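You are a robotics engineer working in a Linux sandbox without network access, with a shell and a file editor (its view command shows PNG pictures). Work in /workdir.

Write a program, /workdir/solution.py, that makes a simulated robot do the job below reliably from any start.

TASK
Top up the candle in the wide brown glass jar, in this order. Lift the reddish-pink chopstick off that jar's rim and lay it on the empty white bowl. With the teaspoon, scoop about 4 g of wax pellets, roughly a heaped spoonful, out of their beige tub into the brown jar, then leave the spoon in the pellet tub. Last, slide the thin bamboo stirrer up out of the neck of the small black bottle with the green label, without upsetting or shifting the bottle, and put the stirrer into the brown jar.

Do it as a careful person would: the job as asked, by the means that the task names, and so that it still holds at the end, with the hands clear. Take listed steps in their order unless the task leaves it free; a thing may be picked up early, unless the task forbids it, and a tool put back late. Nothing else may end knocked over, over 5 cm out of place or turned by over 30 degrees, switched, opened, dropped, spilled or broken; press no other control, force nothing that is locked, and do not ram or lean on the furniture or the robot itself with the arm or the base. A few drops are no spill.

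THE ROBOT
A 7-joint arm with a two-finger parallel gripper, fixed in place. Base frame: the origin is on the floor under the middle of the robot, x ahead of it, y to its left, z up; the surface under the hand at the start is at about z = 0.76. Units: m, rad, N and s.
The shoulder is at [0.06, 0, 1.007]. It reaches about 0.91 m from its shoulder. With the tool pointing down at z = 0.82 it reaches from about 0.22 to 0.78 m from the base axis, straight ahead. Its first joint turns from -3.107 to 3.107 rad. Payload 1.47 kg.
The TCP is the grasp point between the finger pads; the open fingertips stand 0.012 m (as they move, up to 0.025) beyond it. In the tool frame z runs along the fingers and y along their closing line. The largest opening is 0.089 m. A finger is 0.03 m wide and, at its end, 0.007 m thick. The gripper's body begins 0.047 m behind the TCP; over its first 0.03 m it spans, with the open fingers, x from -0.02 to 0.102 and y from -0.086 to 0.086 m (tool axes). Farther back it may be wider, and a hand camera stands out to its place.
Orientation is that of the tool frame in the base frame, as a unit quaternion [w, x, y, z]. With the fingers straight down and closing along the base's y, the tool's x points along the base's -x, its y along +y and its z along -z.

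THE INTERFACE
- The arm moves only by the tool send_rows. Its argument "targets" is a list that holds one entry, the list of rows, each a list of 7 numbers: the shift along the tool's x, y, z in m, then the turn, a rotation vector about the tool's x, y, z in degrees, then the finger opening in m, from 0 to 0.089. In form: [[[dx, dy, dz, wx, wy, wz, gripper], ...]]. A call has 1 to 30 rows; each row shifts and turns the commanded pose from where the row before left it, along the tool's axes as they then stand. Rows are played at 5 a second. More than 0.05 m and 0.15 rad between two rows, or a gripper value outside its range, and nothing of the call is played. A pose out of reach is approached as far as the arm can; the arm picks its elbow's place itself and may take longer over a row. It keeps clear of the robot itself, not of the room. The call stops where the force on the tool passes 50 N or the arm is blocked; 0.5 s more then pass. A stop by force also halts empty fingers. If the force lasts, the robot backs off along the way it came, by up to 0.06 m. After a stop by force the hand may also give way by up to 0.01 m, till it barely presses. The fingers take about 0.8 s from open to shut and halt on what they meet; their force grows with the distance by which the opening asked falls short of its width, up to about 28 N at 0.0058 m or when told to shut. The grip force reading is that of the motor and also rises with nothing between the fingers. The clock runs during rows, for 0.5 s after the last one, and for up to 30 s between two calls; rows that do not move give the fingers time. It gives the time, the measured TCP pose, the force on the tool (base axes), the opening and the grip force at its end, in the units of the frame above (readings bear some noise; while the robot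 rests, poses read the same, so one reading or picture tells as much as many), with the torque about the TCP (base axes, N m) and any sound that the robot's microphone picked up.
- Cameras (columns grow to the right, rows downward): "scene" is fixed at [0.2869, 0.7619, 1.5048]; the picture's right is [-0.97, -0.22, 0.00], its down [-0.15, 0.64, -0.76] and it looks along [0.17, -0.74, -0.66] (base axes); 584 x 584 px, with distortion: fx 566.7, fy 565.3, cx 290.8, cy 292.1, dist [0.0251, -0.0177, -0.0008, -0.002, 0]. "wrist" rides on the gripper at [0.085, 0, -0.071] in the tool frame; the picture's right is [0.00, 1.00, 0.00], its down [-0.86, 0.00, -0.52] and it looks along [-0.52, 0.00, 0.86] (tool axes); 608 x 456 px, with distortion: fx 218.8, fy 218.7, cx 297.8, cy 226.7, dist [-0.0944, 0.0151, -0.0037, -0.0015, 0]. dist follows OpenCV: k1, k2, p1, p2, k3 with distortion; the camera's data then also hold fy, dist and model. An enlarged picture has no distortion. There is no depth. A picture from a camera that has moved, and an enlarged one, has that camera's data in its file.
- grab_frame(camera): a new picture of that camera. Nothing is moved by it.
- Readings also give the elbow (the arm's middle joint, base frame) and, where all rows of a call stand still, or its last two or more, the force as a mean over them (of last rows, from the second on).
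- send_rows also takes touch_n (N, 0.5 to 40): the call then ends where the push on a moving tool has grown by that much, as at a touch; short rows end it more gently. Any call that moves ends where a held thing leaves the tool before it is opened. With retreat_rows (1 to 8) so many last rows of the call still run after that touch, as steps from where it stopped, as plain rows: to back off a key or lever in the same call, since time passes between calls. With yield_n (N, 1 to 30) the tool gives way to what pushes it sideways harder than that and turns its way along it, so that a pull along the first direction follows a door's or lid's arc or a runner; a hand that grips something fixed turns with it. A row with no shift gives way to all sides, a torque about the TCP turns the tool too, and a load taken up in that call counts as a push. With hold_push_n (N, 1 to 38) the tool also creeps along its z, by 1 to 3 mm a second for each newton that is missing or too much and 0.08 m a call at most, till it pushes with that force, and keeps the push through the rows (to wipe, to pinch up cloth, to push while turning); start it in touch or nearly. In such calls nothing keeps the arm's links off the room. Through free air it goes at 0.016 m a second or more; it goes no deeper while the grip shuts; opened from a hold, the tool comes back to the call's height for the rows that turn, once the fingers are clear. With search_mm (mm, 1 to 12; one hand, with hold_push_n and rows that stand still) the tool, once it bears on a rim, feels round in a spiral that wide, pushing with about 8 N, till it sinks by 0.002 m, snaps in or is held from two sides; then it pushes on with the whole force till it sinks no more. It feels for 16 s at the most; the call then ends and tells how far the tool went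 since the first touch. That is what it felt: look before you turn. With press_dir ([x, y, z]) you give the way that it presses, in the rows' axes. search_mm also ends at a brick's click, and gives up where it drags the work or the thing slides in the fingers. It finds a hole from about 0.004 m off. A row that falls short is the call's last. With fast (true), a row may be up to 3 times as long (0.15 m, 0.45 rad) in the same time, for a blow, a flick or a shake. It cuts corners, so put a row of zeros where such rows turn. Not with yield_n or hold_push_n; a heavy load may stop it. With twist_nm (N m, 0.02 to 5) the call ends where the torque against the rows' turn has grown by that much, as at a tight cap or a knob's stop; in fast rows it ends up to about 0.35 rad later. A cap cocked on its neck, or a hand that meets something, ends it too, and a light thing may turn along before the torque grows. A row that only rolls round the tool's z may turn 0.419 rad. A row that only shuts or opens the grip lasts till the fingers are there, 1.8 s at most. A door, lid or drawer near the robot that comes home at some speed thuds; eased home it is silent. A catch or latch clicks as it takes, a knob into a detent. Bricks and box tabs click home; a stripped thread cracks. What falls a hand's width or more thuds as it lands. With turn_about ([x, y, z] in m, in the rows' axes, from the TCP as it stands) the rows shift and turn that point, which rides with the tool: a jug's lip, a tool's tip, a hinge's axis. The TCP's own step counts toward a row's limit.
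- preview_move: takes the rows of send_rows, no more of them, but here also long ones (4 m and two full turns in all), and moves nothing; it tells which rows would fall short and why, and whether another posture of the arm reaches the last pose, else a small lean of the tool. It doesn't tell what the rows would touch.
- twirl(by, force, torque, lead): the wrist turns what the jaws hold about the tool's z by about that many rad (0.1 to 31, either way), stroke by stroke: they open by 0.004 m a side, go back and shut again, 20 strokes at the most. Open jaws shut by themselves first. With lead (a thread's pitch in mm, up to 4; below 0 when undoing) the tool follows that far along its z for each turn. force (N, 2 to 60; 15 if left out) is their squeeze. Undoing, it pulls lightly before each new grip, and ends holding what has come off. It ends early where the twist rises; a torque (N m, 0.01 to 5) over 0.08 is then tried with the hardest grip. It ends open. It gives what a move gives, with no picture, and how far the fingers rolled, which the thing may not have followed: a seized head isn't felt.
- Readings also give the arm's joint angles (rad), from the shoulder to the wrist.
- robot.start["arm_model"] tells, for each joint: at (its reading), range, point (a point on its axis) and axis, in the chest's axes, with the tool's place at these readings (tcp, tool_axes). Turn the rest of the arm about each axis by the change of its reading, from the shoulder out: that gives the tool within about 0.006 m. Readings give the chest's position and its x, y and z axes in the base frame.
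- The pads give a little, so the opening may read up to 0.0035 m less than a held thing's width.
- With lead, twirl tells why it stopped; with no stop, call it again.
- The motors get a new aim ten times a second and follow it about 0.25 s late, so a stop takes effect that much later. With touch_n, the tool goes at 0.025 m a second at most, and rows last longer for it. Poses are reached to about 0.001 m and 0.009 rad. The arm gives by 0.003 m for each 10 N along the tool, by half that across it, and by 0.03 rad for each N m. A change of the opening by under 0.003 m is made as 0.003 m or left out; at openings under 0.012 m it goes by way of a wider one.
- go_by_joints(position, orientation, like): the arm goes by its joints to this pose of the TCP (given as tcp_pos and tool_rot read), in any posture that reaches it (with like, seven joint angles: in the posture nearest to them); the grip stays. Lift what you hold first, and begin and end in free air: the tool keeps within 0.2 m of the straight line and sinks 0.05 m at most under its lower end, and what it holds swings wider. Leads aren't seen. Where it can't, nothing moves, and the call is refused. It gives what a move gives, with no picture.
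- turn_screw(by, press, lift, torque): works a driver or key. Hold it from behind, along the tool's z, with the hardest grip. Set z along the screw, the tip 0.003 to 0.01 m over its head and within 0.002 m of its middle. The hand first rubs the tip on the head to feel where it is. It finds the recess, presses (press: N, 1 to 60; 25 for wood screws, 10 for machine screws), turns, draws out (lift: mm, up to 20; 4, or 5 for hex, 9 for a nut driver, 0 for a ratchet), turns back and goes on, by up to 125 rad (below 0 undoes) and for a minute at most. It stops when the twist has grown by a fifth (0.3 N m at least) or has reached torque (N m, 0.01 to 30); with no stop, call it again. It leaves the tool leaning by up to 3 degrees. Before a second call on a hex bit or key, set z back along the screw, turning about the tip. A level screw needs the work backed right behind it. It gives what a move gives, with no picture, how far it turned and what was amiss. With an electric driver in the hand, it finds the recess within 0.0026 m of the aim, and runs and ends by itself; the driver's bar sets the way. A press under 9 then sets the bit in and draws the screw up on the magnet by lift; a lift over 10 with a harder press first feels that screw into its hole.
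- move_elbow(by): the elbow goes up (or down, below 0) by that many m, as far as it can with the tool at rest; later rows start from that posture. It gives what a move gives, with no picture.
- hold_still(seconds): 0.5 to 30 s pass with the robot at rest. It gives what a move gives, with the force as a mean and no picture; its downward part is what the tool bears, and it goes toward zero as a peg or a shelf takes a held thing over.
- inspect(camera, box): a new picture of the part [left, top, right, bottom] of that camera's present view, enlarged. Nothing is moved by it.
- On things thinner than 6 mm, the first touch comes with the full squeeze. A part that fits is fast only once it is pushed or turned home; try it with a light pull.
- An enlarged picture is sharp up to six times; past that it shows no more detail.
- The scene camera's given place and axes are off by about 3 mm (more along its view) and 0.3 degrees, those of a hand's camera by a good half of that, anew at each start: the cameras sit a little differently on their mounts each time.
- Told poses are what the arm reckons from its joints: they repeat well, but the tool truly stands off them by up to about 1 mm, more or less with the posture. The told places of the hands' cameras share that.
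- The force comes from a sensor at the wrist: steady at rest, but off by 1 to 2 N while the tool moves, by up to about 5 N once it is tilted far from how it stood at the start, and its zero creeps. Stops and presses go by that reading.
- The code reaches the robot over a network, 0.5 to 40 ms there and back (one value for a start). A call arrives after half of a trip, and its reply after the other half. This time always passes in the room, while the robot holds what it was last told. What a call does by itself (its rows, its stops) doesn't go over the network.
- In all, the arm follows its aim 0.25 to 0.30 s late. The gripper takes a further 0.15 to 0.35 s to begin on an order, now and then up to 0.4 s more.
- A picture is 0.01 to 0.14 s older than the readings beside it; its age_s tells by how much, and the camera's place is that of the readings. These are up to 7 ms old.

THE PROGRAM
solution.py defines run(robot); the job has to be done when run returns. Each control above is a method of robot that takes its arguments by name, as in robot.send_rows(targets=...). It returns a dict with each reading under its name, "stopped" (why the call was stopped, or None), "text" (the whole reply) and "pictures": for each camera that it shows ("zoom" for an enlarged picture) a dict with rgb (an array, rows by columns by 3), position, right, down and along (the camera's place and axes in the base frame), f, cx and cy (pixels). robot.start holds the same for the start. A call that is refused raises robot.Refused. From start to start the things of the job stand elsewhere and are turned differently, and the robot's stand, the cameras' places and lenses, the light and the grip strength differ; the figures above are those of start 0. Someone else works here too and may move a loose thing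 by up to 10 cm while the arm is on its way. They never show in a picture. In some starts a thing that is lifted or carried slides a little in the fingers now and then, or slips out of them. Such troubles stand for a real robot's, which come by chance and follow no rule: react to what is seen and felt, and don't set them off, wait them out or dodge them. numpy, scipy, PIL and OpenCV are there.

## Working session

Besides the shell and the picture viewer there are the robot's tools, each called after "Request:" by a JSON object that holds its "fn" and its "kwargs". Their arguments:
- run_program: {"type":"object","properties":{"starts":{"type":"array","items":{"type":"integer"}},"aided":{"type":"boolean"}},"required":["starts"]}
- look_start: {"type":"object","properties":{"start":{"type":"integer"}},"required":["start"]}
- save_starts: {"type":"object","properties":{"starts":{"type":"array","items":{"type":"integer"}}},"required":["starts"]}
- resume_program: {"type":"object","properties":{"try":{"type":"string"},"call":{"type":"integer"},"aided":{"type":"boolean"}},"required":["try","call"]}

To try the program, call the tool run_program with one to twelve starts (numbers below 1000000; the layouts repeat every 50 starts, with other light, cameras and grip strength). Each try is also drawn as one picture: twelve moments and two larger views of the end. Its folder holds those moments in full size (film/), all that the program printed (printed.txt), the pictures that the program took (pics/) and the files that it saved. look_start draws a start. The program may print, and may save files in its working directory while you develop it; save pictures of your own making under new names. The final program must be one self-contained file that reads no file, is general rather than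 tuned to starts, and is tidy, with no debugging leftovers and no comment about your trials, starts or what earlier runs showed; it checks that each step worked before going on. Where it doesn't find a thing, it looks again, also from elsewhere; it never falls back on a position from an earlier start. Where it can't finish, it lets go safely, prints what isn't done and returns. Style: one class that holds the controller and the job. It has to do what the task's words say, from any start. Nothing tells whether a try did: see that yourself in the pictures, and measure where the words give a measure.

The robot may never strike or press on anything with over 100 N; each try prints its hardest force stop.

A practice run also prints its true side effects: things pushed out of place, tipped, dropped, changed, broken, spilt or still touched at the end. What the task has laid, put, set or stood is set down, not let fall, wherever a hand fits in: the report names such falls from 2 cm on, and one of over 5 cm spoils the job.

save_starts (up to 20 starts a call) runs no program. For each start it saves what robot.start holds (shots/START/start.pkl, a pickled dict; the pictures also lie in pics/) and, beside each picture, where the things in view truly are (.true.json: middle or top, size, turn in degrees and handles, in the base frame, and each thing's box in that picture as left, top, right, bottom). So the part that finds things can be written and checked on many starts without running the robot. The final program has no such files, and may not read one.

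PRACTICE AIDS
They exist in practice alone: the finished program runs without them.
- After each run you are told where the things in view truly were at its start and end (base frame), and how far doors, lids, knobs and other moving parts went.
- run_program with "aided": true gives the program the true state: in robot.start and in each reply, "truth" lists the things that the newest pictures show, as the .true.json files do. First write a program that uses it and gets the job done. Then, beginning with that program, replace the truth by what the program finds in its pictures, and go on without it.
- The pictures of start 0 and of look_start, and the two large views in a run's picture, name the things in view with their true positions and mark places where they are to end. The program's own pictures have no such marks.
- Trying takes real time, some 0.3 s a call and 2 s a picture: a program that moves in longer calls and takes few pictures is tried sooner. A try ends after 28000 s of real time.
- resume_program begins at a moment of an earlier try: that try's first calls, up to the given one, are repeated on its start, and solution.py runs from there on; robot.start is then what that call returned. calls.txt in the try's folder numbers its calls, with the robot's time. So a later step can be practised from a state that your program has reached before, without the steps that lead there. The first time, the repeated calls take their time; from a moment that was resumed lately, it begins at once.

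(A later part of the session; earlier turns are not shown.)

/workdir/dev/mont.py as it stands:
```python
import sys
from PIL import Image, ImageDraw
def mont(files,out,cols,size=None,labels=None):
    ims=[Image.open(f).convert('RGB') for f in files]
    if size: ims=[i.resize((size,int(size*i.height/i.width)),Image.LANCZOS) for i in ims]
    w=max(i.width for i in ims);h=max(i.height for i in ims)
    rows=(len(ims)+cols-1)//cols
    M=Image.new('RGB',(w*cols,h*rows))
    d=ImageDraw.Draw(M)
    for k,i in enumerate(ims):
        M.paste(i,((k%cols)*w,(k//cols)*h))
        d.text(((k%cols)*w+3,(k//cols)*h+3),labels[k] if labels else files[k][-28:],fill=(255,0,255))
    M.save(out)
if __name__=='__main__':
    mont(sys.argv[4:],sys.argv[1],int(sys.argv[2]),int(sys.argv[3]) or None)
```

View /workdir/dev/m1.png

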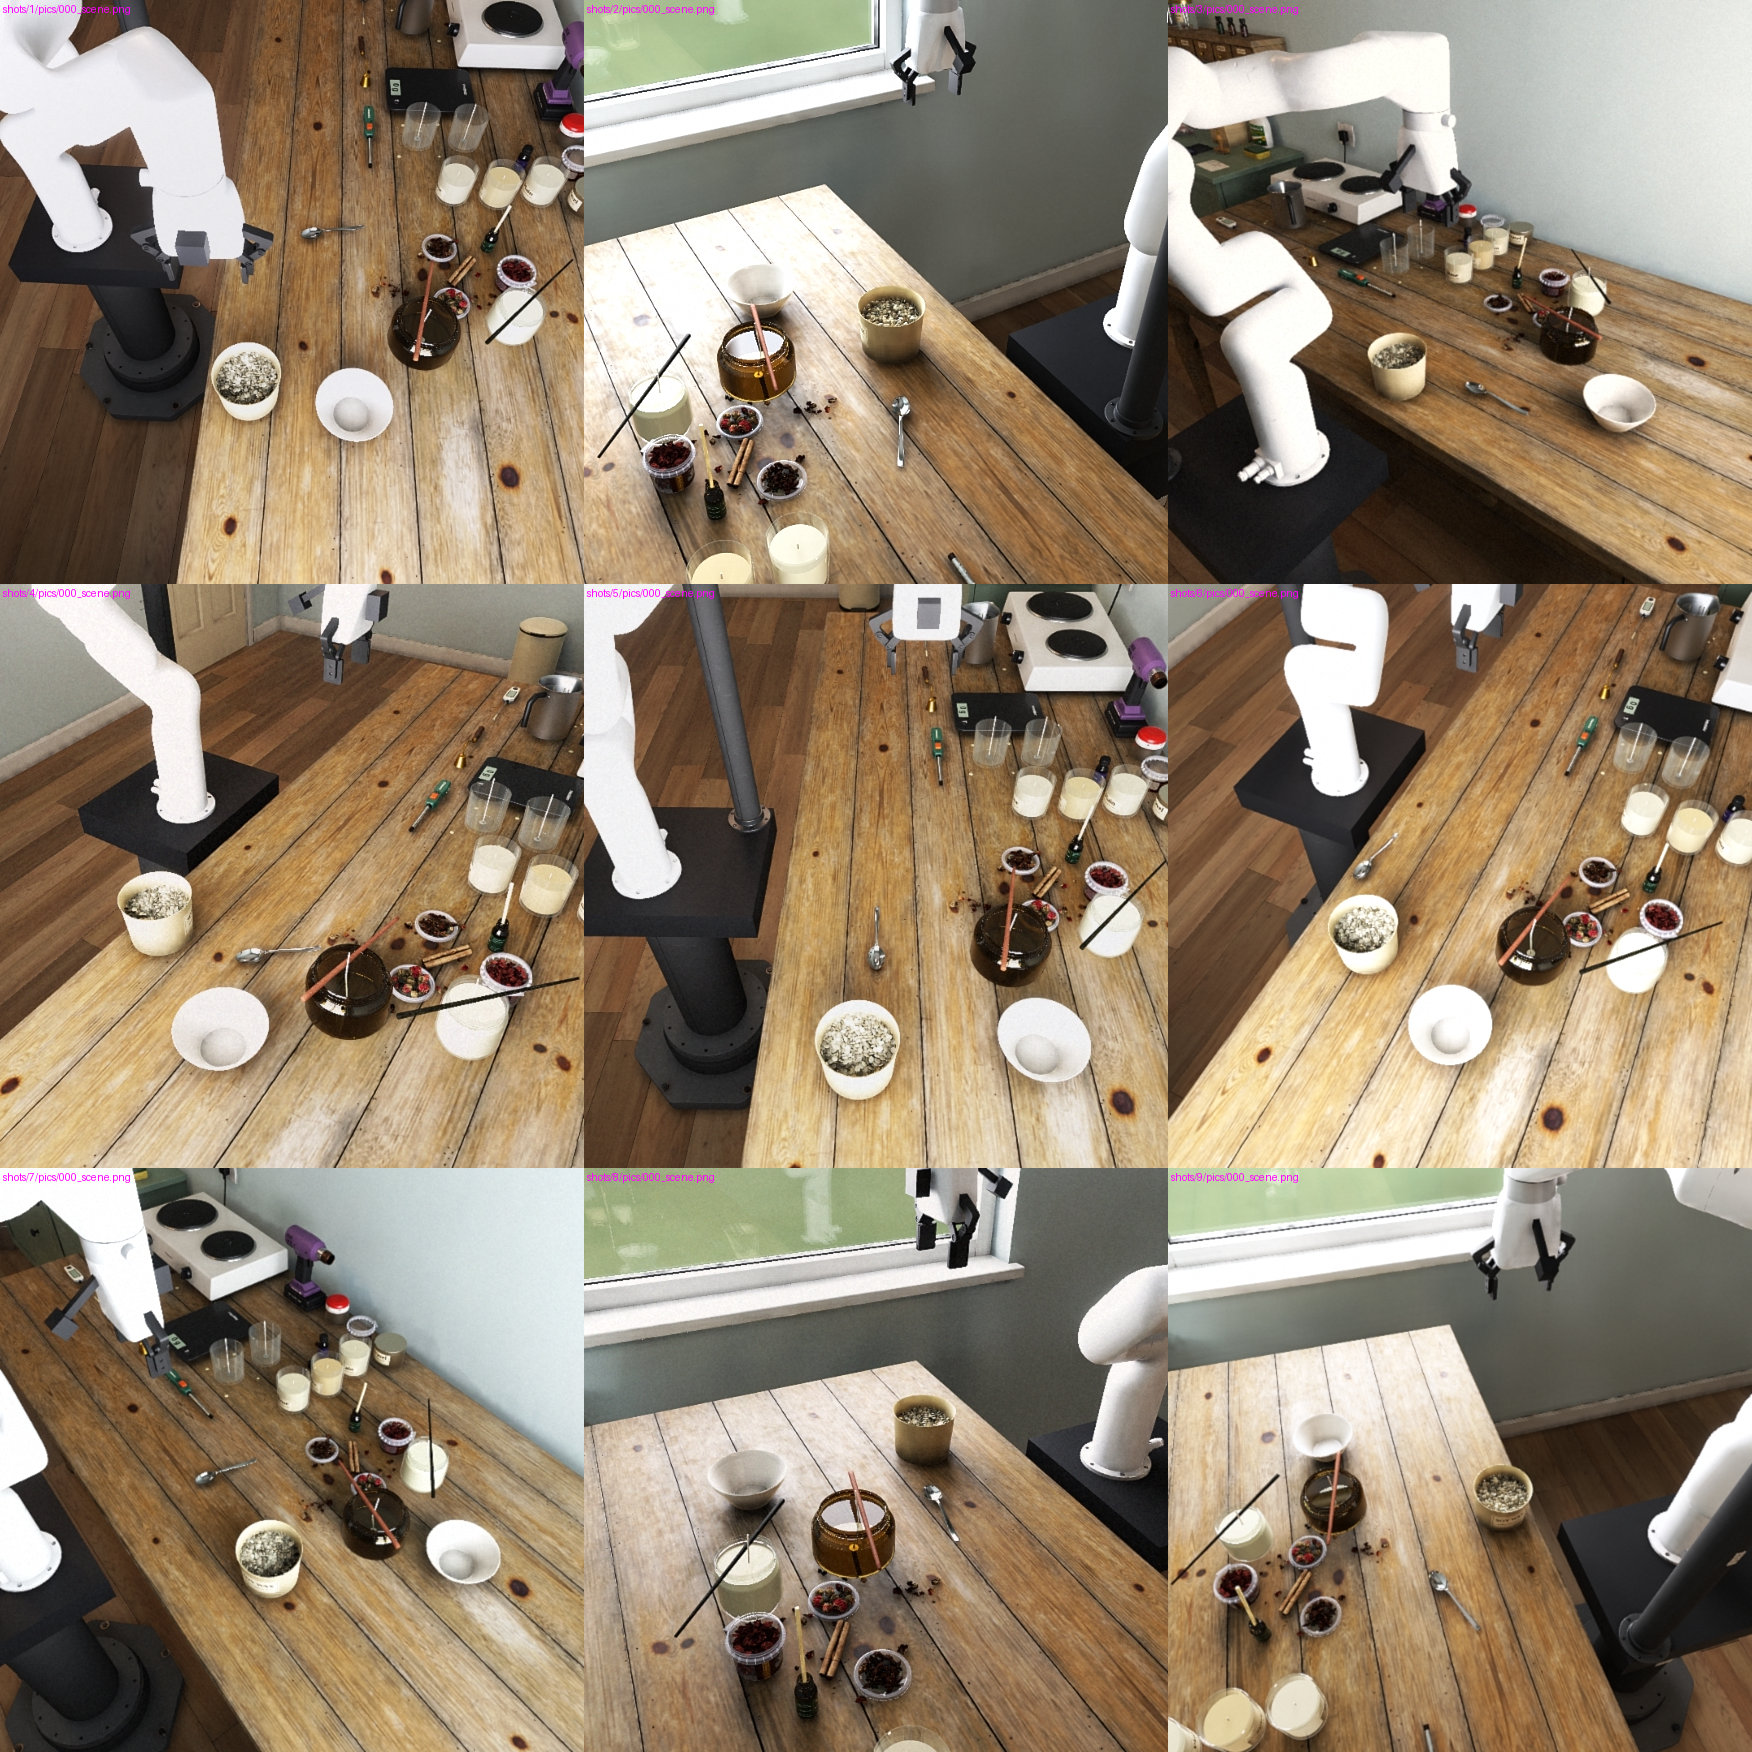

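View /workdir/dev/m2.png

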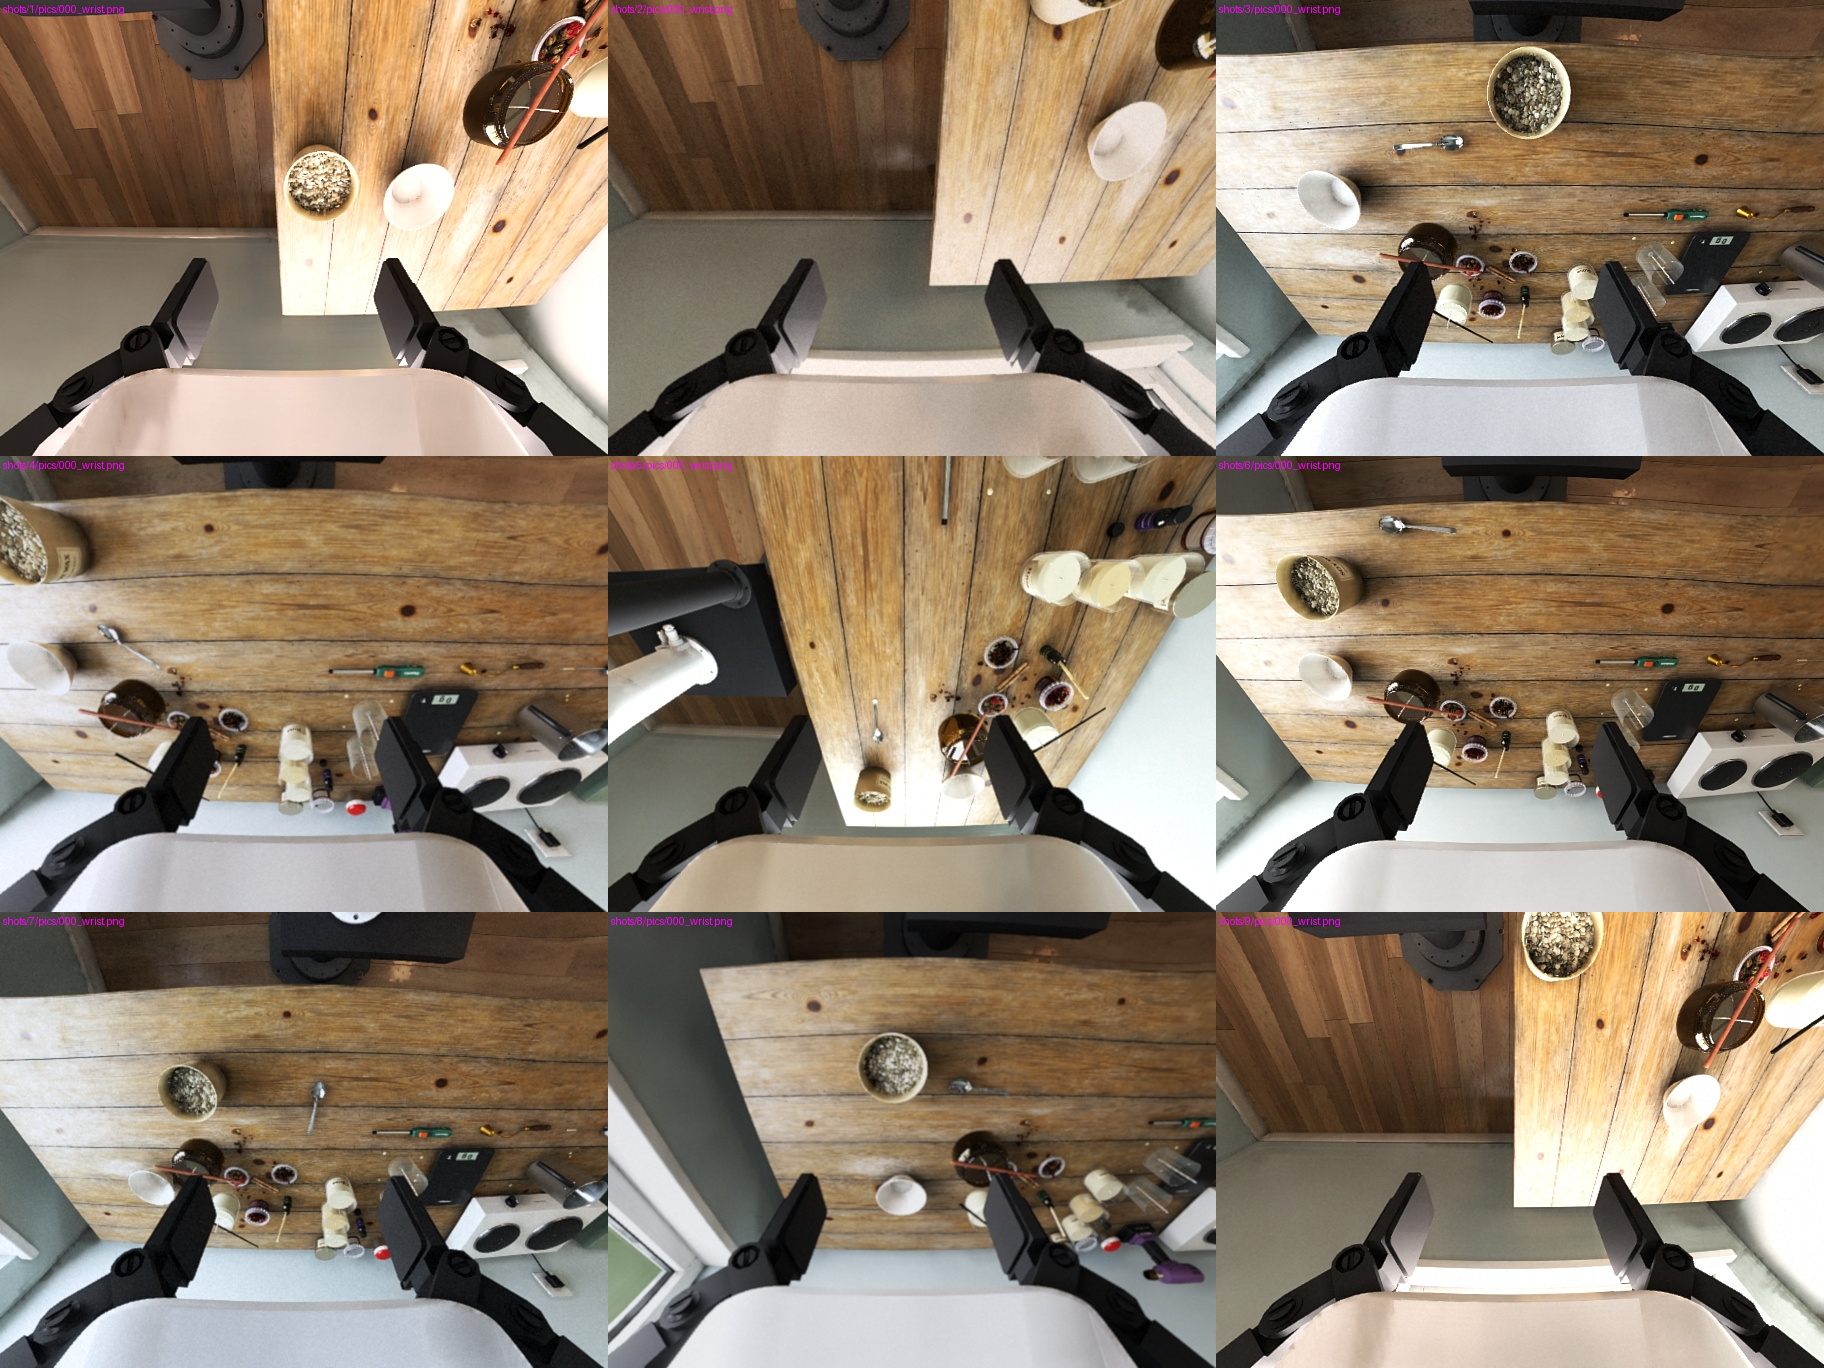

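```bash
cd /workdir; cat > dev/base.py <<'E'
import numpy as np, cv2, pickle, os, sys
from scipy.spatial.transform import Rotation as Rot

def unit(v):
    v=np.asarray(v,float); return v/np.linalg.norm(v)
def quat_R(q): return Rot.from_quat([q[1],q[2],q[3],q[0]]).as_matrix()
def R_quat(R):
    q=Rot.from_matrix(R).as_quat(); return [float(q[3]),float(q[0]),float(q[1]),float(q[2])]
def rotv(v): return Rot.from_rotvec(v).as_matrix()
def tool(az,pitch=0.0):
    """fingers lean out along azimuth az by pitch; camera on the near (under) side"""
    R0=np.diag([-1.,1,-1])
    return rotv([0,0,az])@rotv([0,-pitch,0])@R0
def project(pic,P):
    P=np.atleast_2d(P)-pic['position']
    x=P@pic['right'];y=P@pic['down'];z=P@pic['along']
    x=x/z;y=y/z
    d=pic.get('dist')
    if d is not None:
        r2=x*x+y*y;k=1+d[0]*r2+d[1]*r2*r2
        x,y=x*k+2*d[2]*x*y+d[3]*(r2+2*x*x),y*k+d[2]*(r2+2*y*y)+2*d[3]*x*y
    return np.c_[pic['cx']+pic['f']*x,pic['cy']+pic.get('fy',pic['f'])*y]
class Base:
    def __init__(s,robot):
        s.r=robot; s.last=robot.start; s.sync(); s.grip=min(0.089,robot.start['opening']); s.truth={}
        s.note(robot.start)
    def note(s,rep):
        t=rep.get('truth')
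        if t:
            for k in (t['things'] if isinstance(t,dict) else t): s.truth[k['name']]=k
    def sync(s):
        s.p=np.array(s.last['tcp_pos'],float); s.R=quat_R(s.last['tool_rot'])
    def rows(s,poses,grip,step=0.045,ang=0.14):
        rows=[];p,R=s.p,s.R
        for (p1,R1) in poses:
            p1=np.asarray(p1,float)
            w=Rot.from_matrix(R.T@R1).as_rotvec()
            n=max(1,int(np.ceil(max(np.linalg.norm(p1-p)/step,np.linalg.norm(w)/ang))))
            d=(p1-p)/n
            for i in range(n):
                rows.append([*map(float,R.T@d),*map(float,np.degrees(w/n)),float(grip)])
                R=R@rotv(w/n)
            p=p1;R=R1
        return rows
    def go(s,poses,grip=None,step=0.045,ang=0.14,**kw):
        if grip is not None: s.grip=grip
        rows=s.rows(poses,s.grip,step,ang)
        for i in range(0,len(rows),30):
            s.last=s.r.send_rows(targets=[rows[i:i+30]],**kw); s.note(s.last)
            if s.last['stopped']: break
        m=np.array(s.last['tcp_pos']);mR=quat_R(s.last['tool_rot'])
        e=m-poses[-1][0]; ea=np.degrees(Rot.from_matrix(poses[-1][1].T@mR).as_rotvec())
        print('go',np.round(poses[-1][0],4),'err',np.round(e*1000,1),np.round(ea,2),'stop',s.last['stopped'],'F',s.last['contact_force'],'op',s.last['opening'],s.last['grasp_force'],'q',s.last['joint angles'])
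        if s.last['stopped']: s.sync()
        else: s.p=np.array(poses[-1][0],float);s.R=poses[-1][1]
        return s.last
    def view(s,target,R,dist):
        along=R@np.array([-0.518,0,0.855]); cam=np.asarray(target)-along*dist
        return (cam-R@np.array([0.085,0,-0.071]),R)
    def zoom(s,cam,P,half):
        pic=s.r.grab_frame(camera=cam)['pictures'][cam]
        u,v=project(pic,P)[0]
        rep=s.r.inspect(camera=cam,box=[int(u-half),int(v-half),int(u+half),int(v+half)])
        return rep['pictures']['zoom']
E
cat > dev/e1.py <<'E'
def run(robot):
    b=Base(robot)
    print(os.getcwd(),os.listdir('.'),os.path.exists('/workdir/dev'))
    print(robot.start['truth'])
    print([a for a in dir(robot) if not a.startswith('_')])
    T={k:np.array(v['centre']) for k,v in b.truth.items()}
    for n in ('amber candle jar','bamboo stirrer','teaspoon','wax pellet tub'):
        z=b.zoom('scene',T[n],50)
    print({k:(v if k!='rgb' else v.shape) for k,v in z.items()})
    rep=b.go([b.view(T['amber candle jar'],tool(0,np.radians(-25)),0.26)])
    print(rep['text']); print(rep.keys(), rep['pictures'].keys())
    z=b.zoom('wrist',T['amber candle jar'],100)
    b.go([b.view(T['amber candle jar'],tool(0,np.radians(10)),0.26)])
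    z=b.zoom('wrist',T['amber candle jar'],100)
    b.go([b.view(T['bamboo stirrer'],tool(0.2,np.radians(20)),0.24)])
    z=b.zoom('wrist',T['bamboo stirrer'],90)
    b.go([b.view(T['wax pellet tub'],tool(0.2,np.radians(-25)),0.26)])
    z=b.zoom('wrist',T['wax pellet tub'],76)
    b.go([b.view(T['teaspoon'],tool(0.9,np.radians(-25)),0.22)])
    z=b.zoom('wrist',T['teaspoon'],90)
    print(robot.preview_move(targets=[[[0,0,-0.1,0,0,0,0.05],[-0.8,0,0,0,0,0,0.05]]]))
E
cat dev/base.py dev/e1.py > solution.py
```

```text
(no output)
```

Request:
{"fn": "run_program", "kwargs": {"starts": [0], "aided": true}}

```text
start 0: the program ran to its end; ended at 12 s after 24 calls; force stops 0; side effects: none; picture: runs/004_start0/film.png
truly, at the start (base frame, m): rosewood chopstick middle [0.602, -0.034, 0.843], turned 77.0 degrees; weighing bowl middle [0.556, -0.205, 0.788], turned -90.0 degrees; teaspoon middle [0.247, 0.289, 0.767], turned -102.0 degrees; wax pellet tub middle [0.419, 0.1, 0.804], turned -124.0 degrees; amber candle jar middle [0.609, -0.057, 0.817], turned -90.0 degrees; bamboo stirrer middle [0.762, 0.164, 0.838], turned 78.0 degrees; oil bottle middle [0.763, 0.17, 0.79], turned -102.0 degrees
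truly, at the end (base frame, m): rosewood chopstick middle [0.602, -0.034, 0.843], turned 77.0 degrees; weighing bowl middle [0.556, -0.205, 0.788], turned -90.0 degrees; teaspoon middle [0.247, 0.289, 0.767], turned -102.0 degrees; wax pellet tub middle [0.419, 0.1, 0.804], turned -124.0 degrees; amber candle jar middle [0.609, -0.057, 0.817], turned -90.0 degrees; bamboo stirrer middle [0.762, 0.164, 0.838], turned 78.0 degrees; oil bottle middle [0.763, 0.17, 0.79], turned -102.0 degrees; lighter key middle [0.525, 0.512, 0.78], slid to -0.0 (shut 0.0, open 0.004); candle lighter middle [0.525, 0.487, 0.769], turned -90.0 degrees; rose petal middle [0.529, 0.054, 0.763], turned 8.0 degrees; rose petal middle [0.544, 0.068, 0.763], turned 6.0 degrees; rose petal middle [0.562, 0.049, 0.763], turned 11.0 degrees; rose petal middle [0.624, 0.141, 0.763], turned -102.0 degrees; rose petal middle [0.571, 0.055, 0.763], turned -80.0 degrees; star anise middle [0.644, 0.159, 0.765], turned -102.0 degrees; wicked jar middle [0.64, 0.49, 0.816], turned -90.0 degrees
truly, parts that move: lighter key slides from 0 (shut) to 4 (open) mm: -0 at the start, -0 to -0 on the way, -0 at the end
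 end (1 is at the shoulder); short by 0.59 m and 0.0 rad; no clear posture reaches the last pose from here)', 'truth': [{'name': 'rosewood chopstick', 'centre': [0.602, -0.034, 0.843], 'size': [0.215, 0.008, 0.008], 'yaw': 77.0, 'tilt': 0, 'foot_top_z': [0.838, 0.848]}, {'name': 'weighing bowl', 'centre': [0.556, -0.205, 0.788], 'size': [0.128, 0.128, 0.056], 'yaw': -90.0, 'tilt': 0, 'foot_top_z': [0.76, 0.816]}, {'name': 'teaspoon', 'centre': [0.247, 0.289, 0.767], 'size': [0.14, 0.029, 0.014], 'yaw': -102.0, 'tilt': 0, 'foot_top_z': [0.76, 0.774], 'handles': [[0.251, 0.308, 0.767]]}, {'name': 'wax pellet tub', 'centre': [0.419, 0.1, 0.804], 'size': [0.114, 0.114, 0.088], 'yaw': -124.0, 'tilt': 0, 'foot_top_z': [0.76, 0.848]}, {'name': 'amber candle jar', 'centre': [0.609, -0.057, 0.817], 'size': [0.124, 0.123, 0.113], 'yaw': -90.0, 'tilt': 0, 'foot_top_z': [0.76, 0.873]}, {'name': 'bamboo stirrer', 'centre': [0.762, 0.164, 0.838], 'size': [0.15, 0.005, 0.005], 'yaw': 78.0, 'tilt': 79, 'foot_top_z': [0.764, 0.912]}, {'name': 'oil bottle', 'centre': [0.763, 0.17, 0.79], 'size': [0.026, 0.026, 0.06], 'yaw': -102.0, 'tilt': 0, 'foot_top_z': [0.76, 0.82]}, {'name': 'lighter key', 'centre': [0.525, 0.512, 0.78], 'handles': [[0.525, 0.512, 0.783]], 'moves': 'slides', 'axis': [0.0, 0.0, -1.0], 'now': -0.0, 'shut_open': [0.0, 0.004]}, {'name': 'candle lighter', 'centre': [0.525, 0.487, 0.769], 'size': [0.21, 0.027, 0.018], 'yaw': -90.0, 'tilt': 0, 'foot_top_z': [0.76, 0.778]}, {'name': 'rose petal', 'centre': [0.529, 0.054, 0.763], 'size': [0.017, 0.01, 0.005], 'yaw': 8.0, 'tilt': 0, 'foot_top_z': [0.76, 0.765]}, {'name': 'rose petal', 'centre': [0.544, 0.068, 0.763], 'size': [0.011, 0.01, 0.006], 'yaw': 6.0, 'tilt': 0, 'foot_top_z': [0.76, 0.766]}, {'name': 'rose petal', 'centre':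 [0.562, 0.049, 0.763], 'size': [0.014, 0.01, 0.006], 'yaw': 11.0, 'tilt': 0, 'foot_top_z': [0.76, 0.766]}, {'name': 'rose petal', 'centre': [0.624, 0.141, 0.763], 'size': [0.014, 0.016, 0.007], 'yaw': -102.0, 'tilt': 0, 'foot_top_z': [0.76, 0.767]}, {'name': 'rose petal', 'centre': [0.571, 0.055, 0.763], 'size': [0.015, 0.011, 0.006], 'yaw': -80.0, 'tilt': 0, 'foot_top_z': [0.76, 0.766]}, {'name': 'star anise', 'centre': [0.644, 0.159, 0.765], 'size': [0.018, 0.013, 0.011], 'yaw': -102.0, 'tilt': 34, 'foot_top_z': [0.756, 0.773]}, {'name': 'wicked jar', 'centre': [0.64, 0.49, 0.816], 'size': [0.078, 0.078, 0.112], 'yaw': -90.0, 'tilt': 0, 'foot_top_z': [0.76, 0.872]}], 'pictures': {}}
```

```bash
cd /workdir; ls runs/004_start0 runs/004_start0/pics; cut -c1-900 runs/004_start0/printed.txt; cat runs/004_start0/calls.txt | cut -c1-200
```

```text
runs/004_start0:
calls.txt
film
film.png
pics
printed.txt
solution.py

runs/004_start0/pics:
000_scene.json
000_scene.png
000_wrist.json
000_wrist.png
001_scene.json
001_scene.png
002_zoom.json
002_zoom.png
003_scene.json
003_scene.png
004_zoom.json
004_zoom.png
005_scene.json
005_scene.png
006_zoom.json
006_zoom.png
007_scene.json
007_scene.png
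008_zoom.json
008_zoom.png
010_wrist.json
010_wrist.png
011_zoom.json
011_zoom.png
014_wrist.json
014_wrist.png
015_zoom.json
015_zoom.png
017_wrist.json
017_wrist.png
018_zoom.json
018_zoom.png
020_wrist.json
020_wrist.png
021_zoom.json
021_zoom.png
024_wrist.json
024_wrist.png
025_zoom.json
025_zoom.png
/workdir/runs/004_start0 ['.link', 'solution.py', 'printed.txt', 'pics'] True
[{'name': 'rosewood chopstick', 'centre': [0.602, -0.034, 0.843], 'size': [0.215, 0.008, 0.008], 'yaw': 77.0, 'tilt': 0, 'foot_top_z': [0.838, 0.848]}, {'name': 'weighing bowl', 'centre': [0.556, -0.205, 0.788], 'size': [0.128, 0.128, 0.056], 'yaw': -90.0, 'tilt': 0, 'foot_top_z': [0.76, 0.816]}, {'name': 'teaspoon', 'centre': [0.247, 0.289, 0.767], 'size': [0.14, 0.029, 0.014], 'yaw': -102.0, 'tilt': 0, 'foot_top_z': [0.76, 0.774], 'handles': [[0.251, 0.308, 0.767]]}, {'name': 'wax pellet tub', 'centre': [0.419, 0.1, 0.804], 'size': [0.114, 0.114, 0.088], 'yaw': -124.0, 'tilt': 0, 'foot_top_z': [0.76, 0.848]}, {'name': 'amber candle jar', 'centre': [0.609, -0.057, 0.817], 'size': [0.124, 0.123, 0.113], 'yaw': -90.0, 'tilt': 0, 'foot_top_z': [0.76, 0.873]}, {'name': 'bamboo stirrer', 'centre': [0.762, 0.164, 0.838], 'size': [0.15, 0.005, 0.005], 'yaw': 78.0, 'tilt': 79, 'foot_top_z': [0.
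['Refused', 'start']
{'position': array([0.2869, 0.7619, 1.5048]), 'right': array([-0.9746, -0.224 ,  0.    ]), 'down': array([-0.1468,  0.6388, -0.7552]), 'along': array([ 0.1692, -0.736 , -0.6554]), 'f': 3302.7, 'cx': 226.4, 'cy': 0.4, 'age_s': 0.047, 'rgb': (584, 584, 3)}
go [ 0.6279 -0.057   0.9751] err [-0.1 -0.9  1.1] [-0.16 -0.04  0.2 ] stop None F [-0.1, 0.3, 0.0] op 0.0887 0.0 q [-0.072, 0.935, -0.042, 0.59, -0.009, 2.051, 3.039]
time_s: 3.5
tcp_pos: [0.6278, -0.0579, 0.9762]
tool_rot: [-0.216, 0.002, 0.976, 0.001]
contact_force: [-0.1, 0.3, 0.0]
torque: [-0.04, -0.01, 0.03]
opening: 0.0887
grasp_force: 0.0
joint angles: [-0.072, 0.935, -0.042, 0.59, -0.009, 2.051, 3.039]
elbow: [0.3261, -0.0211, 1.1392]
joints allow a turn about the tool's z of: [0.0, -6.283]
chest position: [-0.0002, 0.0001, 1.0068]
chest axes: [[1.0, 0.0, 0.0], [0.0, 1.0, 0.0], [0.0, 0.0, 1.0]]
dict_keys(['stopped', 'text', 'time_s', 'tcp_pos', 'tool_rot', 'contact_force', 'torque', 'opening', 'grasp_force', 'joint angles', 'elbow', "joints allow a turn about the tool's z of", 'chest position', 'chest axes', 'truth', 'pictures']) dict_keys([])
go [ 0.5338 -0.057   0.9574] err [ 0.4 -0.8  1.9] [ 0.23  0.13 -0.02] stop None F [0.1, 0.0, -0.1] op 0.0887 0.0 q [-0.07, -0.082, -0.058, 2.204, 0.019, 0.846, 3.004]
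go [0.6808 0.1475 0.9507] err [-0.2 -0.6  0.3] [-0.11 -0.03 -0.17] stop None F [-0.2, -0.5, -0.3] op 0.0887 0.1 q [0.562, 0.365, -0.37, 1.763, 0.187, 0.693, 3.054]
go [0.4375 0.1038 0.9621] err [-0.7 -1.3 -0.4] [ 0.06 -0.27  0.07] stop None F [0.3, 0.6, 0.1] op 0.0887 0.0 q [1.244, 0.194, -1.061, 1.908, 0.148, 1.574, 3.063]
go [0.2614 0.3072 0.8854] err [-0.8 -0.8 -0.6] [ 0.   -0.11  0.12] stop None F [0.1, 0.5, 0.0] op 0.0887 0.0 q [2.255, 0.499, -1.412, 2.11, 0.433, 1.44, 2.831]
{'stopped': None, 'text': 'would fall short: row 2 (row 2: joint 7 at its end (1 is at the shoulder); short by 0.59 m and 0.0 rad; no clear posture reaches the last pose from here)', 'would fall short': 'row 2 (row 2: joint 7 at its end (1 is at the shoulder); short by 0.59 m and 0.0 rad; no clear posture reaches the last pose from here)', 'truth': [{'name': 'rosewood chopstick', 'centre': [0.602, -0.034, 0.843], 'size': [0.215, 0.008, 0.008], 'yaw': 77.0, 'tilt': 0, 'foot_top_z': [0.838, 0.848]}, {'name': 'weighing bowl', 'centre': [0.556, -0.205, 0.788], 'size': [0.128, 0.128, 0.056], 'yaw': -90.0, 'tilt': 0, 'foot_top_z': [0.76, 0.816]}, {'name': 'teaspoon', 'centre': [0.247, 0.289, 0.767], 'size': [0.14, 0.029, 0.014], 'yaw': -102.0, 'tilt': 0, 'foot_top_z': [0.76, 0.774], 'handles': [[0.251, 0.308, 0.767]]}, {'name': 'wax pellet tub', 'centre': [0.419, 0.1, 0.804], 'size': [0.114, 0
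1 0.0 s grab_frame
2 0.1 s inspect
3 0.1 s grab_frame
4 0.1 s inspect
5 0.2 s grab_frame
6 0.2 s inspect
7 0.2 s grab_frame
8 0.3 s inspect
9 3.5 s send_rows
10 3.5 s grab_frame
11 3.6 s inspect
12 5.4 s send_rows
13 5.4 s grab_frame
14 5.5 s inspect
15 8.3 s send_rows
16 8.4 s grab_frame
17 8.4 s inspect
18 10.2 s send_rows
19 10.2 s grab_frame
20 10.2 s inspect
21 12.2 s send_rows
22 12.2 s grab_frame
23 12.3 s inspect
24 12.3 s preview_move
```

```bash
cd /workdir; P=runs/004_start0/pics; python3 dev/mont.py dev/m1.png 3 0 $P/{002,004,006,008,011,015,018,021,025}_zoom.png
```

```text
(no output)
```

View /workdir/dev/m1.png

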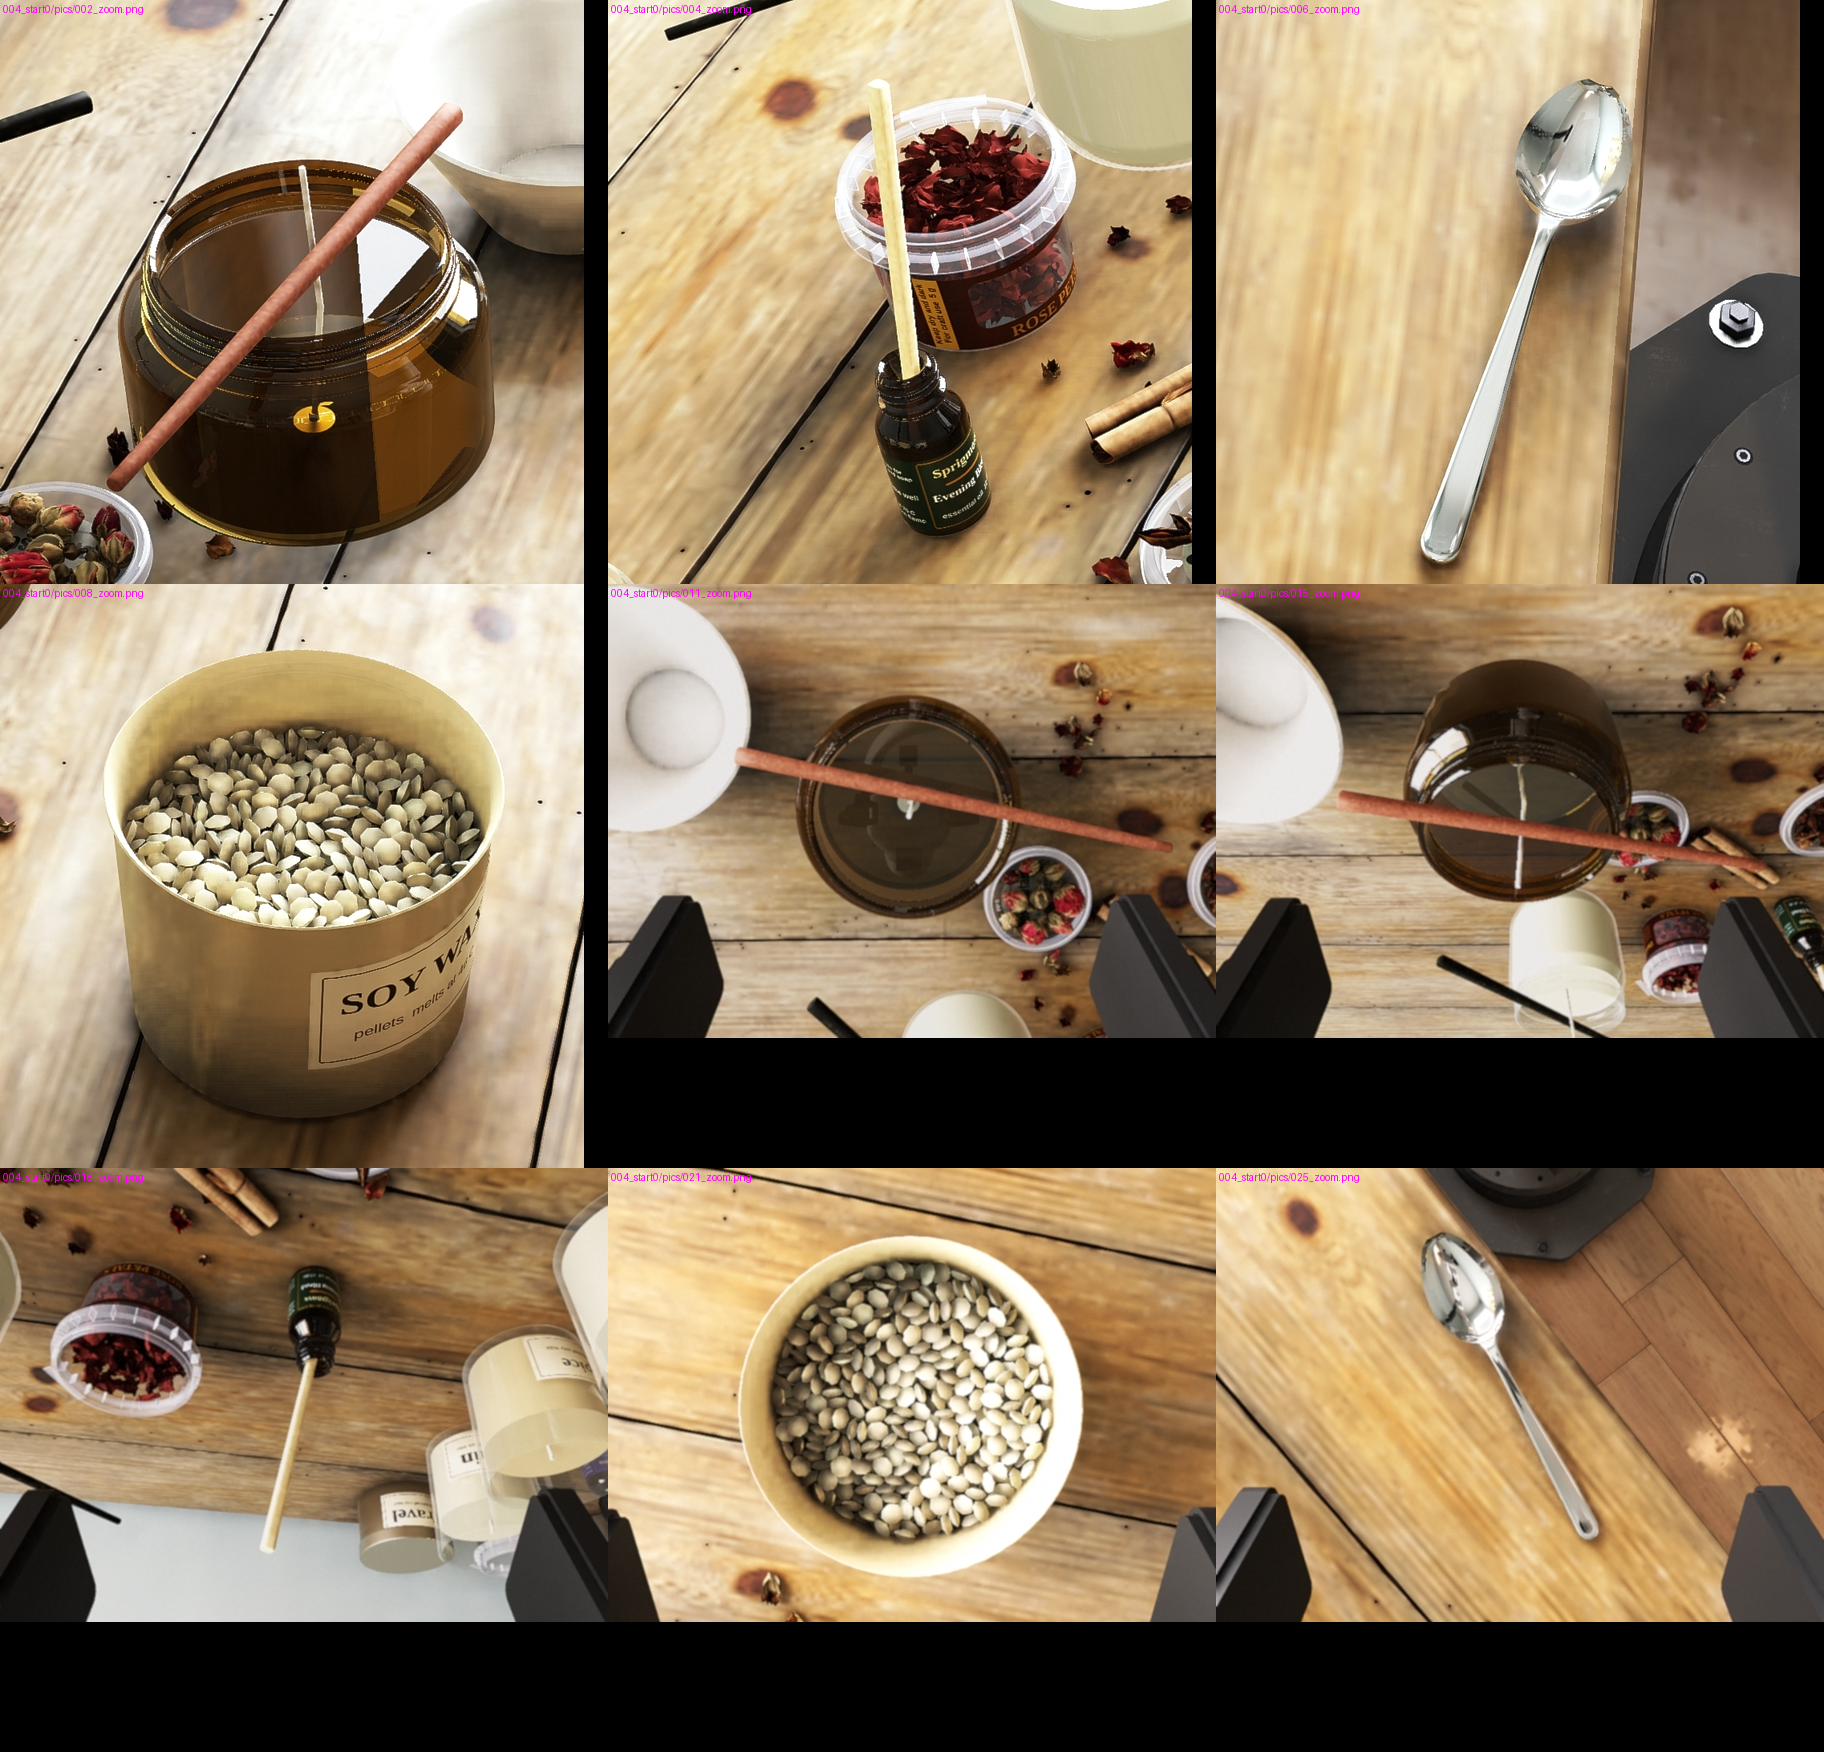

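```bash
cd /workdir; cat > dev/kin.py <<'E'
class Arm:
    def __init__(s,start):
        m=start['arm_model']
        C=np.array(start['chest axes'],float).T; c=np.array(start['chest position'],float)
        s.at=np.array(m['at']); s.lim=np.array(m['range'])
        s.pt=np.array(m['point'])@C.T+c; s.ax=np.array([unit(a) for a in m['axis']])@C.T
        s.tcp=C@np.array(m['tcp'])+c
        s.R0=Rot.from_matrix(C@np.array(m['tool_axes']).T).as_matrix()
        s.K=np.array([[[0,-a[2],a[1]],[a[2],0,-a[0]],[-a[1],a[0],0]] for a in s.ax]); s.K2=s.K@s.K
        s.sh=s.pt[1]
    def fk(s,q):
        d=q-s.at
        Rs=np.eye(3)+np.sin(d)[:,None,None]*s.K+(1-np.cos(d))[:,None,None]*s.K2
        R=np.eye(3);t=np.zeros(3);P=np.empty((7,3));A=np.empty((7,3))
        for i in range(7):
            P[i]=R@s.pt[i]+t;A[i]=R@s.ax[i]
            R=R@Rs[i]; t=P[i]-R@s.pt[i]
        return R@s.tcp+t,R@s.R0,P,A
    def ik(s,p,R,q,it=60,bias=0.3):
        q=np.array(q,float)
        W=np.array([0,0,1,0,0.1,0,0.])
        for k in range(it):
            pp,RR,P,A=s.fk(q)
            e=np.r_[p-pp,0.3*cv2.Rodrigues(R@RR.T)[0].ravel()]
            J=np.vstack([np.cross(A,pp-P).T,0.3*A.T])
            Ji=J.T@np.linalg.inv(J@J.T+2e-4*np.eye(6))
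            g=-W*q+4*(np.maximum(s.lim[:,0]+0.35-q,0)-np.maximum(q-s.lim[:,1]+0.35,0))
            n=g-Ji@(J@g)
            dq=Ji@e+(bias*n if k<it-10 else 0)
            dq*=min(1,0.4/max(1e-9,np.abs(dq).max()))
            q=np.clip(q+dq,s.lim[:,0]+0.03,s.lim[:,1]-0.03)
            if np.abs(dq).max()<2e-3 and np.linalg.norm(e)<3e-4: break
        return q,np.linalg.norm(e)
    def solve(s,p,R):
        az=np.arctan2(p[1]-s.sh[1],p[0]-s.sh[0]); best=None
        yaw=np.arctan2(R[1,1],R[0,1])+np.pi/2
        q7=(az-yaw+np.pi)%(2*np.pi)-np.pi
        for a in (q7,q7-np.sign(q7)*2*np.pi):
            if abs(a)>4.2: continue
            q,e=s.ik(p,R,[az,0.2,0,1.3,0,1.1,np.clip(a,-2.8,2.8)])
            if e<1e-3:
                c=abs(q[2])+abs(q[6])*0.3
                if best is None or c<best[0]: best=(c,q)
        return None if best is None else best[1]
E
cat >> dev/base.py <<'E'
    def jump(s,p,R,like=None):
        q=s.arm.solve(np.asarray(p),R) if like is None else like
        print('jump',np.round(p,3),None if q is None else np.round(q,2))
        s.last=s.r.go_by_joints(position=[float(x) for x in p],orientation=R_quat(R),like=[float(x) for x in q]); s.note(s.last)
        m=np.array(s.last['tcp_pos']);mR=quat_R(s.last['tool_rot'])
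        print('   ->',np.round((m-p)*1000,1),np.round(np.degrees(Rot.from_matrix(R.T@mR).as_rotvec()),2),s.last['joint angles'],s.last['time_s'],s.last['stopped'])
        s.p=np.array(p,float);s.R=R
    def grab(s,grip,n=1):
        s.grip=grip
        s.last=s.r.send_rows(targets=[[[0,0,0,0,0,0,grip]]*n]); s.note(s.last)
        print('grip',grip,s.last['opening'],s.last['grasp_force'],s.last['contact_force'],s.last['tcp_pos'])
def hand(az,lean=0.0,roll=0.0):
    """tool x (camera side) toward az; fingers lean toward +x by lean"""
    return rotv([0,0,az])@rotv([roll,0,0])@rotv([0,-lean,0])@np.diag([1.,-1,-1])
E
sed -i 's/s.note(robot.start)$/s.note(robot.start); s.arm=Arm(robot.start) if "arm_model" in robot.start else Arm(pickle.load(open("\/workdir\/shots\/0\/start.pkl","rb")))/' dev/base.py
cat > dev/t1.py <<'E'
exec(open('dev/base.py').read()); exec(open('dev/kin.py').read())
import time
a=Arm(pickle.load(open('shots/0/start.pkl','rb')))
print(np.round(a.fk(np.zeros(7))[2],4),np.round(a.fk(np.zeros(7))[3],3),a.fk(np.zeros(7))[:2])
print(a.fk(np.array([-0.072, 0.935, -0.042, 0.59, -0.009, 2.051, 3.039]))[0],a.fk(np.array([2.255, 0.499, -1.412, 2.11, 0.433, 1.44, 2.831]))[0])
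t=time.time()
for az in range(-180,180,30):
    q=a.solve(np.array([0.4,0,0.78]),hand(np.radians(az),np.radians(20)))
    print(az,None if q is None else np.round(q,2))
print(time.time()-t)
E
python3 dev/t1.py
```

```text
[[ 5.9800e-02  1.0000e-04  1.0068e+00]
 [ 5.9800e-02  1.0000e-04  1.0068e+00]
 [ 5.9800e-02  1.0000e-04  1.2998e+00]
 [ 1.1230e-01  0.0000e+00  1.2998e+00]
 [ 3.4700e-02  1.0000e-04  1.6423e+00]
 [ 3.4700e-02  1.0000e-04  1.6423e+00]
 [-4.1200e-02  0.0000e+00  1.7393e+00]] [[ 0.  0.  1.]
 [ 0.  1.  0.]
 [ 0. -0.  1.]
 [ 0.  1. -0.]
 [-0.  0.  1.]
 [ 0.  1.  0.]
 [-0. -0.  1.]] (array([-4.12447274e-02,  3.81276990e-05,  1.88908473e+00]), array([[-1.00000003e+00, -1.41252613e-04, -8.15871237e-05],
       [ 1.41265239e-04, -9.99999978e-01, -1.54645027e-04],
       [-8.15652779e-05, -1.54656557e-04,  1.00000003e+00]]))
[ 0.62738174 -0.05862363  0.97620074] [0.26034958 0.30619971 0.88454601]
-180 None
-150 [ 0.15  0.16 -0.07  2.43 -0.18  0.88  2.83]
-120 [ 0.13  0.1   0.01  2.52 -0.4   0.78  2.55]
-90 [ 0.13  0.02  0.01  2.65 -0.63  0.62  2.25]
-60 [ 0.05 -0.05  0.02  2.77 -0.89  0.4   1.93]
-30 [-0.13 -0.06  0.02  2.83 -1.19  0.15  1.58]
0 [ 0.   -0.07 -0.    2.98 -0.   -0.12 -0.  ]
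30 [ 0.13 -0.06 -0.02  2.83  1.19  0.15 -1.58]
60 [-0.05 -0.05 -0.02  2.77  0.89  0.4  -1.94]
90 [-0.13  0.02 -0.01  2.65  0.63  0.62 -2.25]
120 [-0.13  0.1  -0.01  2.52  0.4   0.78 -2.55]
150 [-0.15  0.16  0.07  2.43  0.18  0.88 -2.83]
0.06718206405639648
```

```bash
cd /workdir; cat > dev/e2.py <<'E'
def look(b,target,R,dist,half):
    along=R@np.array([-0.518,0,0.855]); cam=np.asarray(target)-along*dist
    p=cam-R@np.array([0.085,0,-0.071])
    b.jump(p,R)
    return b.zoom('wrist',target,half)
def run(robot):
    b=Base(robot)
    T={k:np.array(v['centre']) for k,v in b.truth.items()}
    D=np.radians
    sp=T['teaspoon']; yaw=D(b.truth['teaspoon']['yaw'])
    # side view of spoon: camera low, looking back toward the base
    b.jump([0.4,0.3,1.0],hand(0.3))
    look(b,sp,hand(yaw+np.pi/2,D(-42)),0.22,80)
    look(b,sp,hand(yaw+np.pi/2,D(-10)),0.20,90)
    b.jump([0.35,0.3,1.0],hand(0.3))
    look(b,sp,hand(yaw,D(31)),0.20,90)
    b.jump([0.4,0.2,1.05],hand(0.3))
    look(b,T['wax pellet tub']+[0,0,0.02],hand(0,D(-15)),0.25,80)
    b.jump([0.4,0.0,1.05],hand(0.0))
    look(b,T['amber candle jar'],hand(D(90),D(-30)),0.28,90)
    b.jump([0.5,0.0,1.05],hand(0.0))
    look(b,T['weighing bowl'],hand(D(-90),D(-15)),0.28,90)
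    b.jump([0.4,0.0,1.05],hand(0.0))
    for g in (0.04,0.02,0.008,0.0):
        b.grab(g,3)
        b.r.grab_frame(camera='wrist')
        b.zoom('scene',b.p+[0,0,0.05],75)
    b.jump([0.4,0.0,1.05],hand(D(80)))
    b.zoom('scene',b.p+[0,0,0.05],75)
E
cat dev/base.py dev/kin.py dev/e2.py > solution.py
```

```text
(no output)
```

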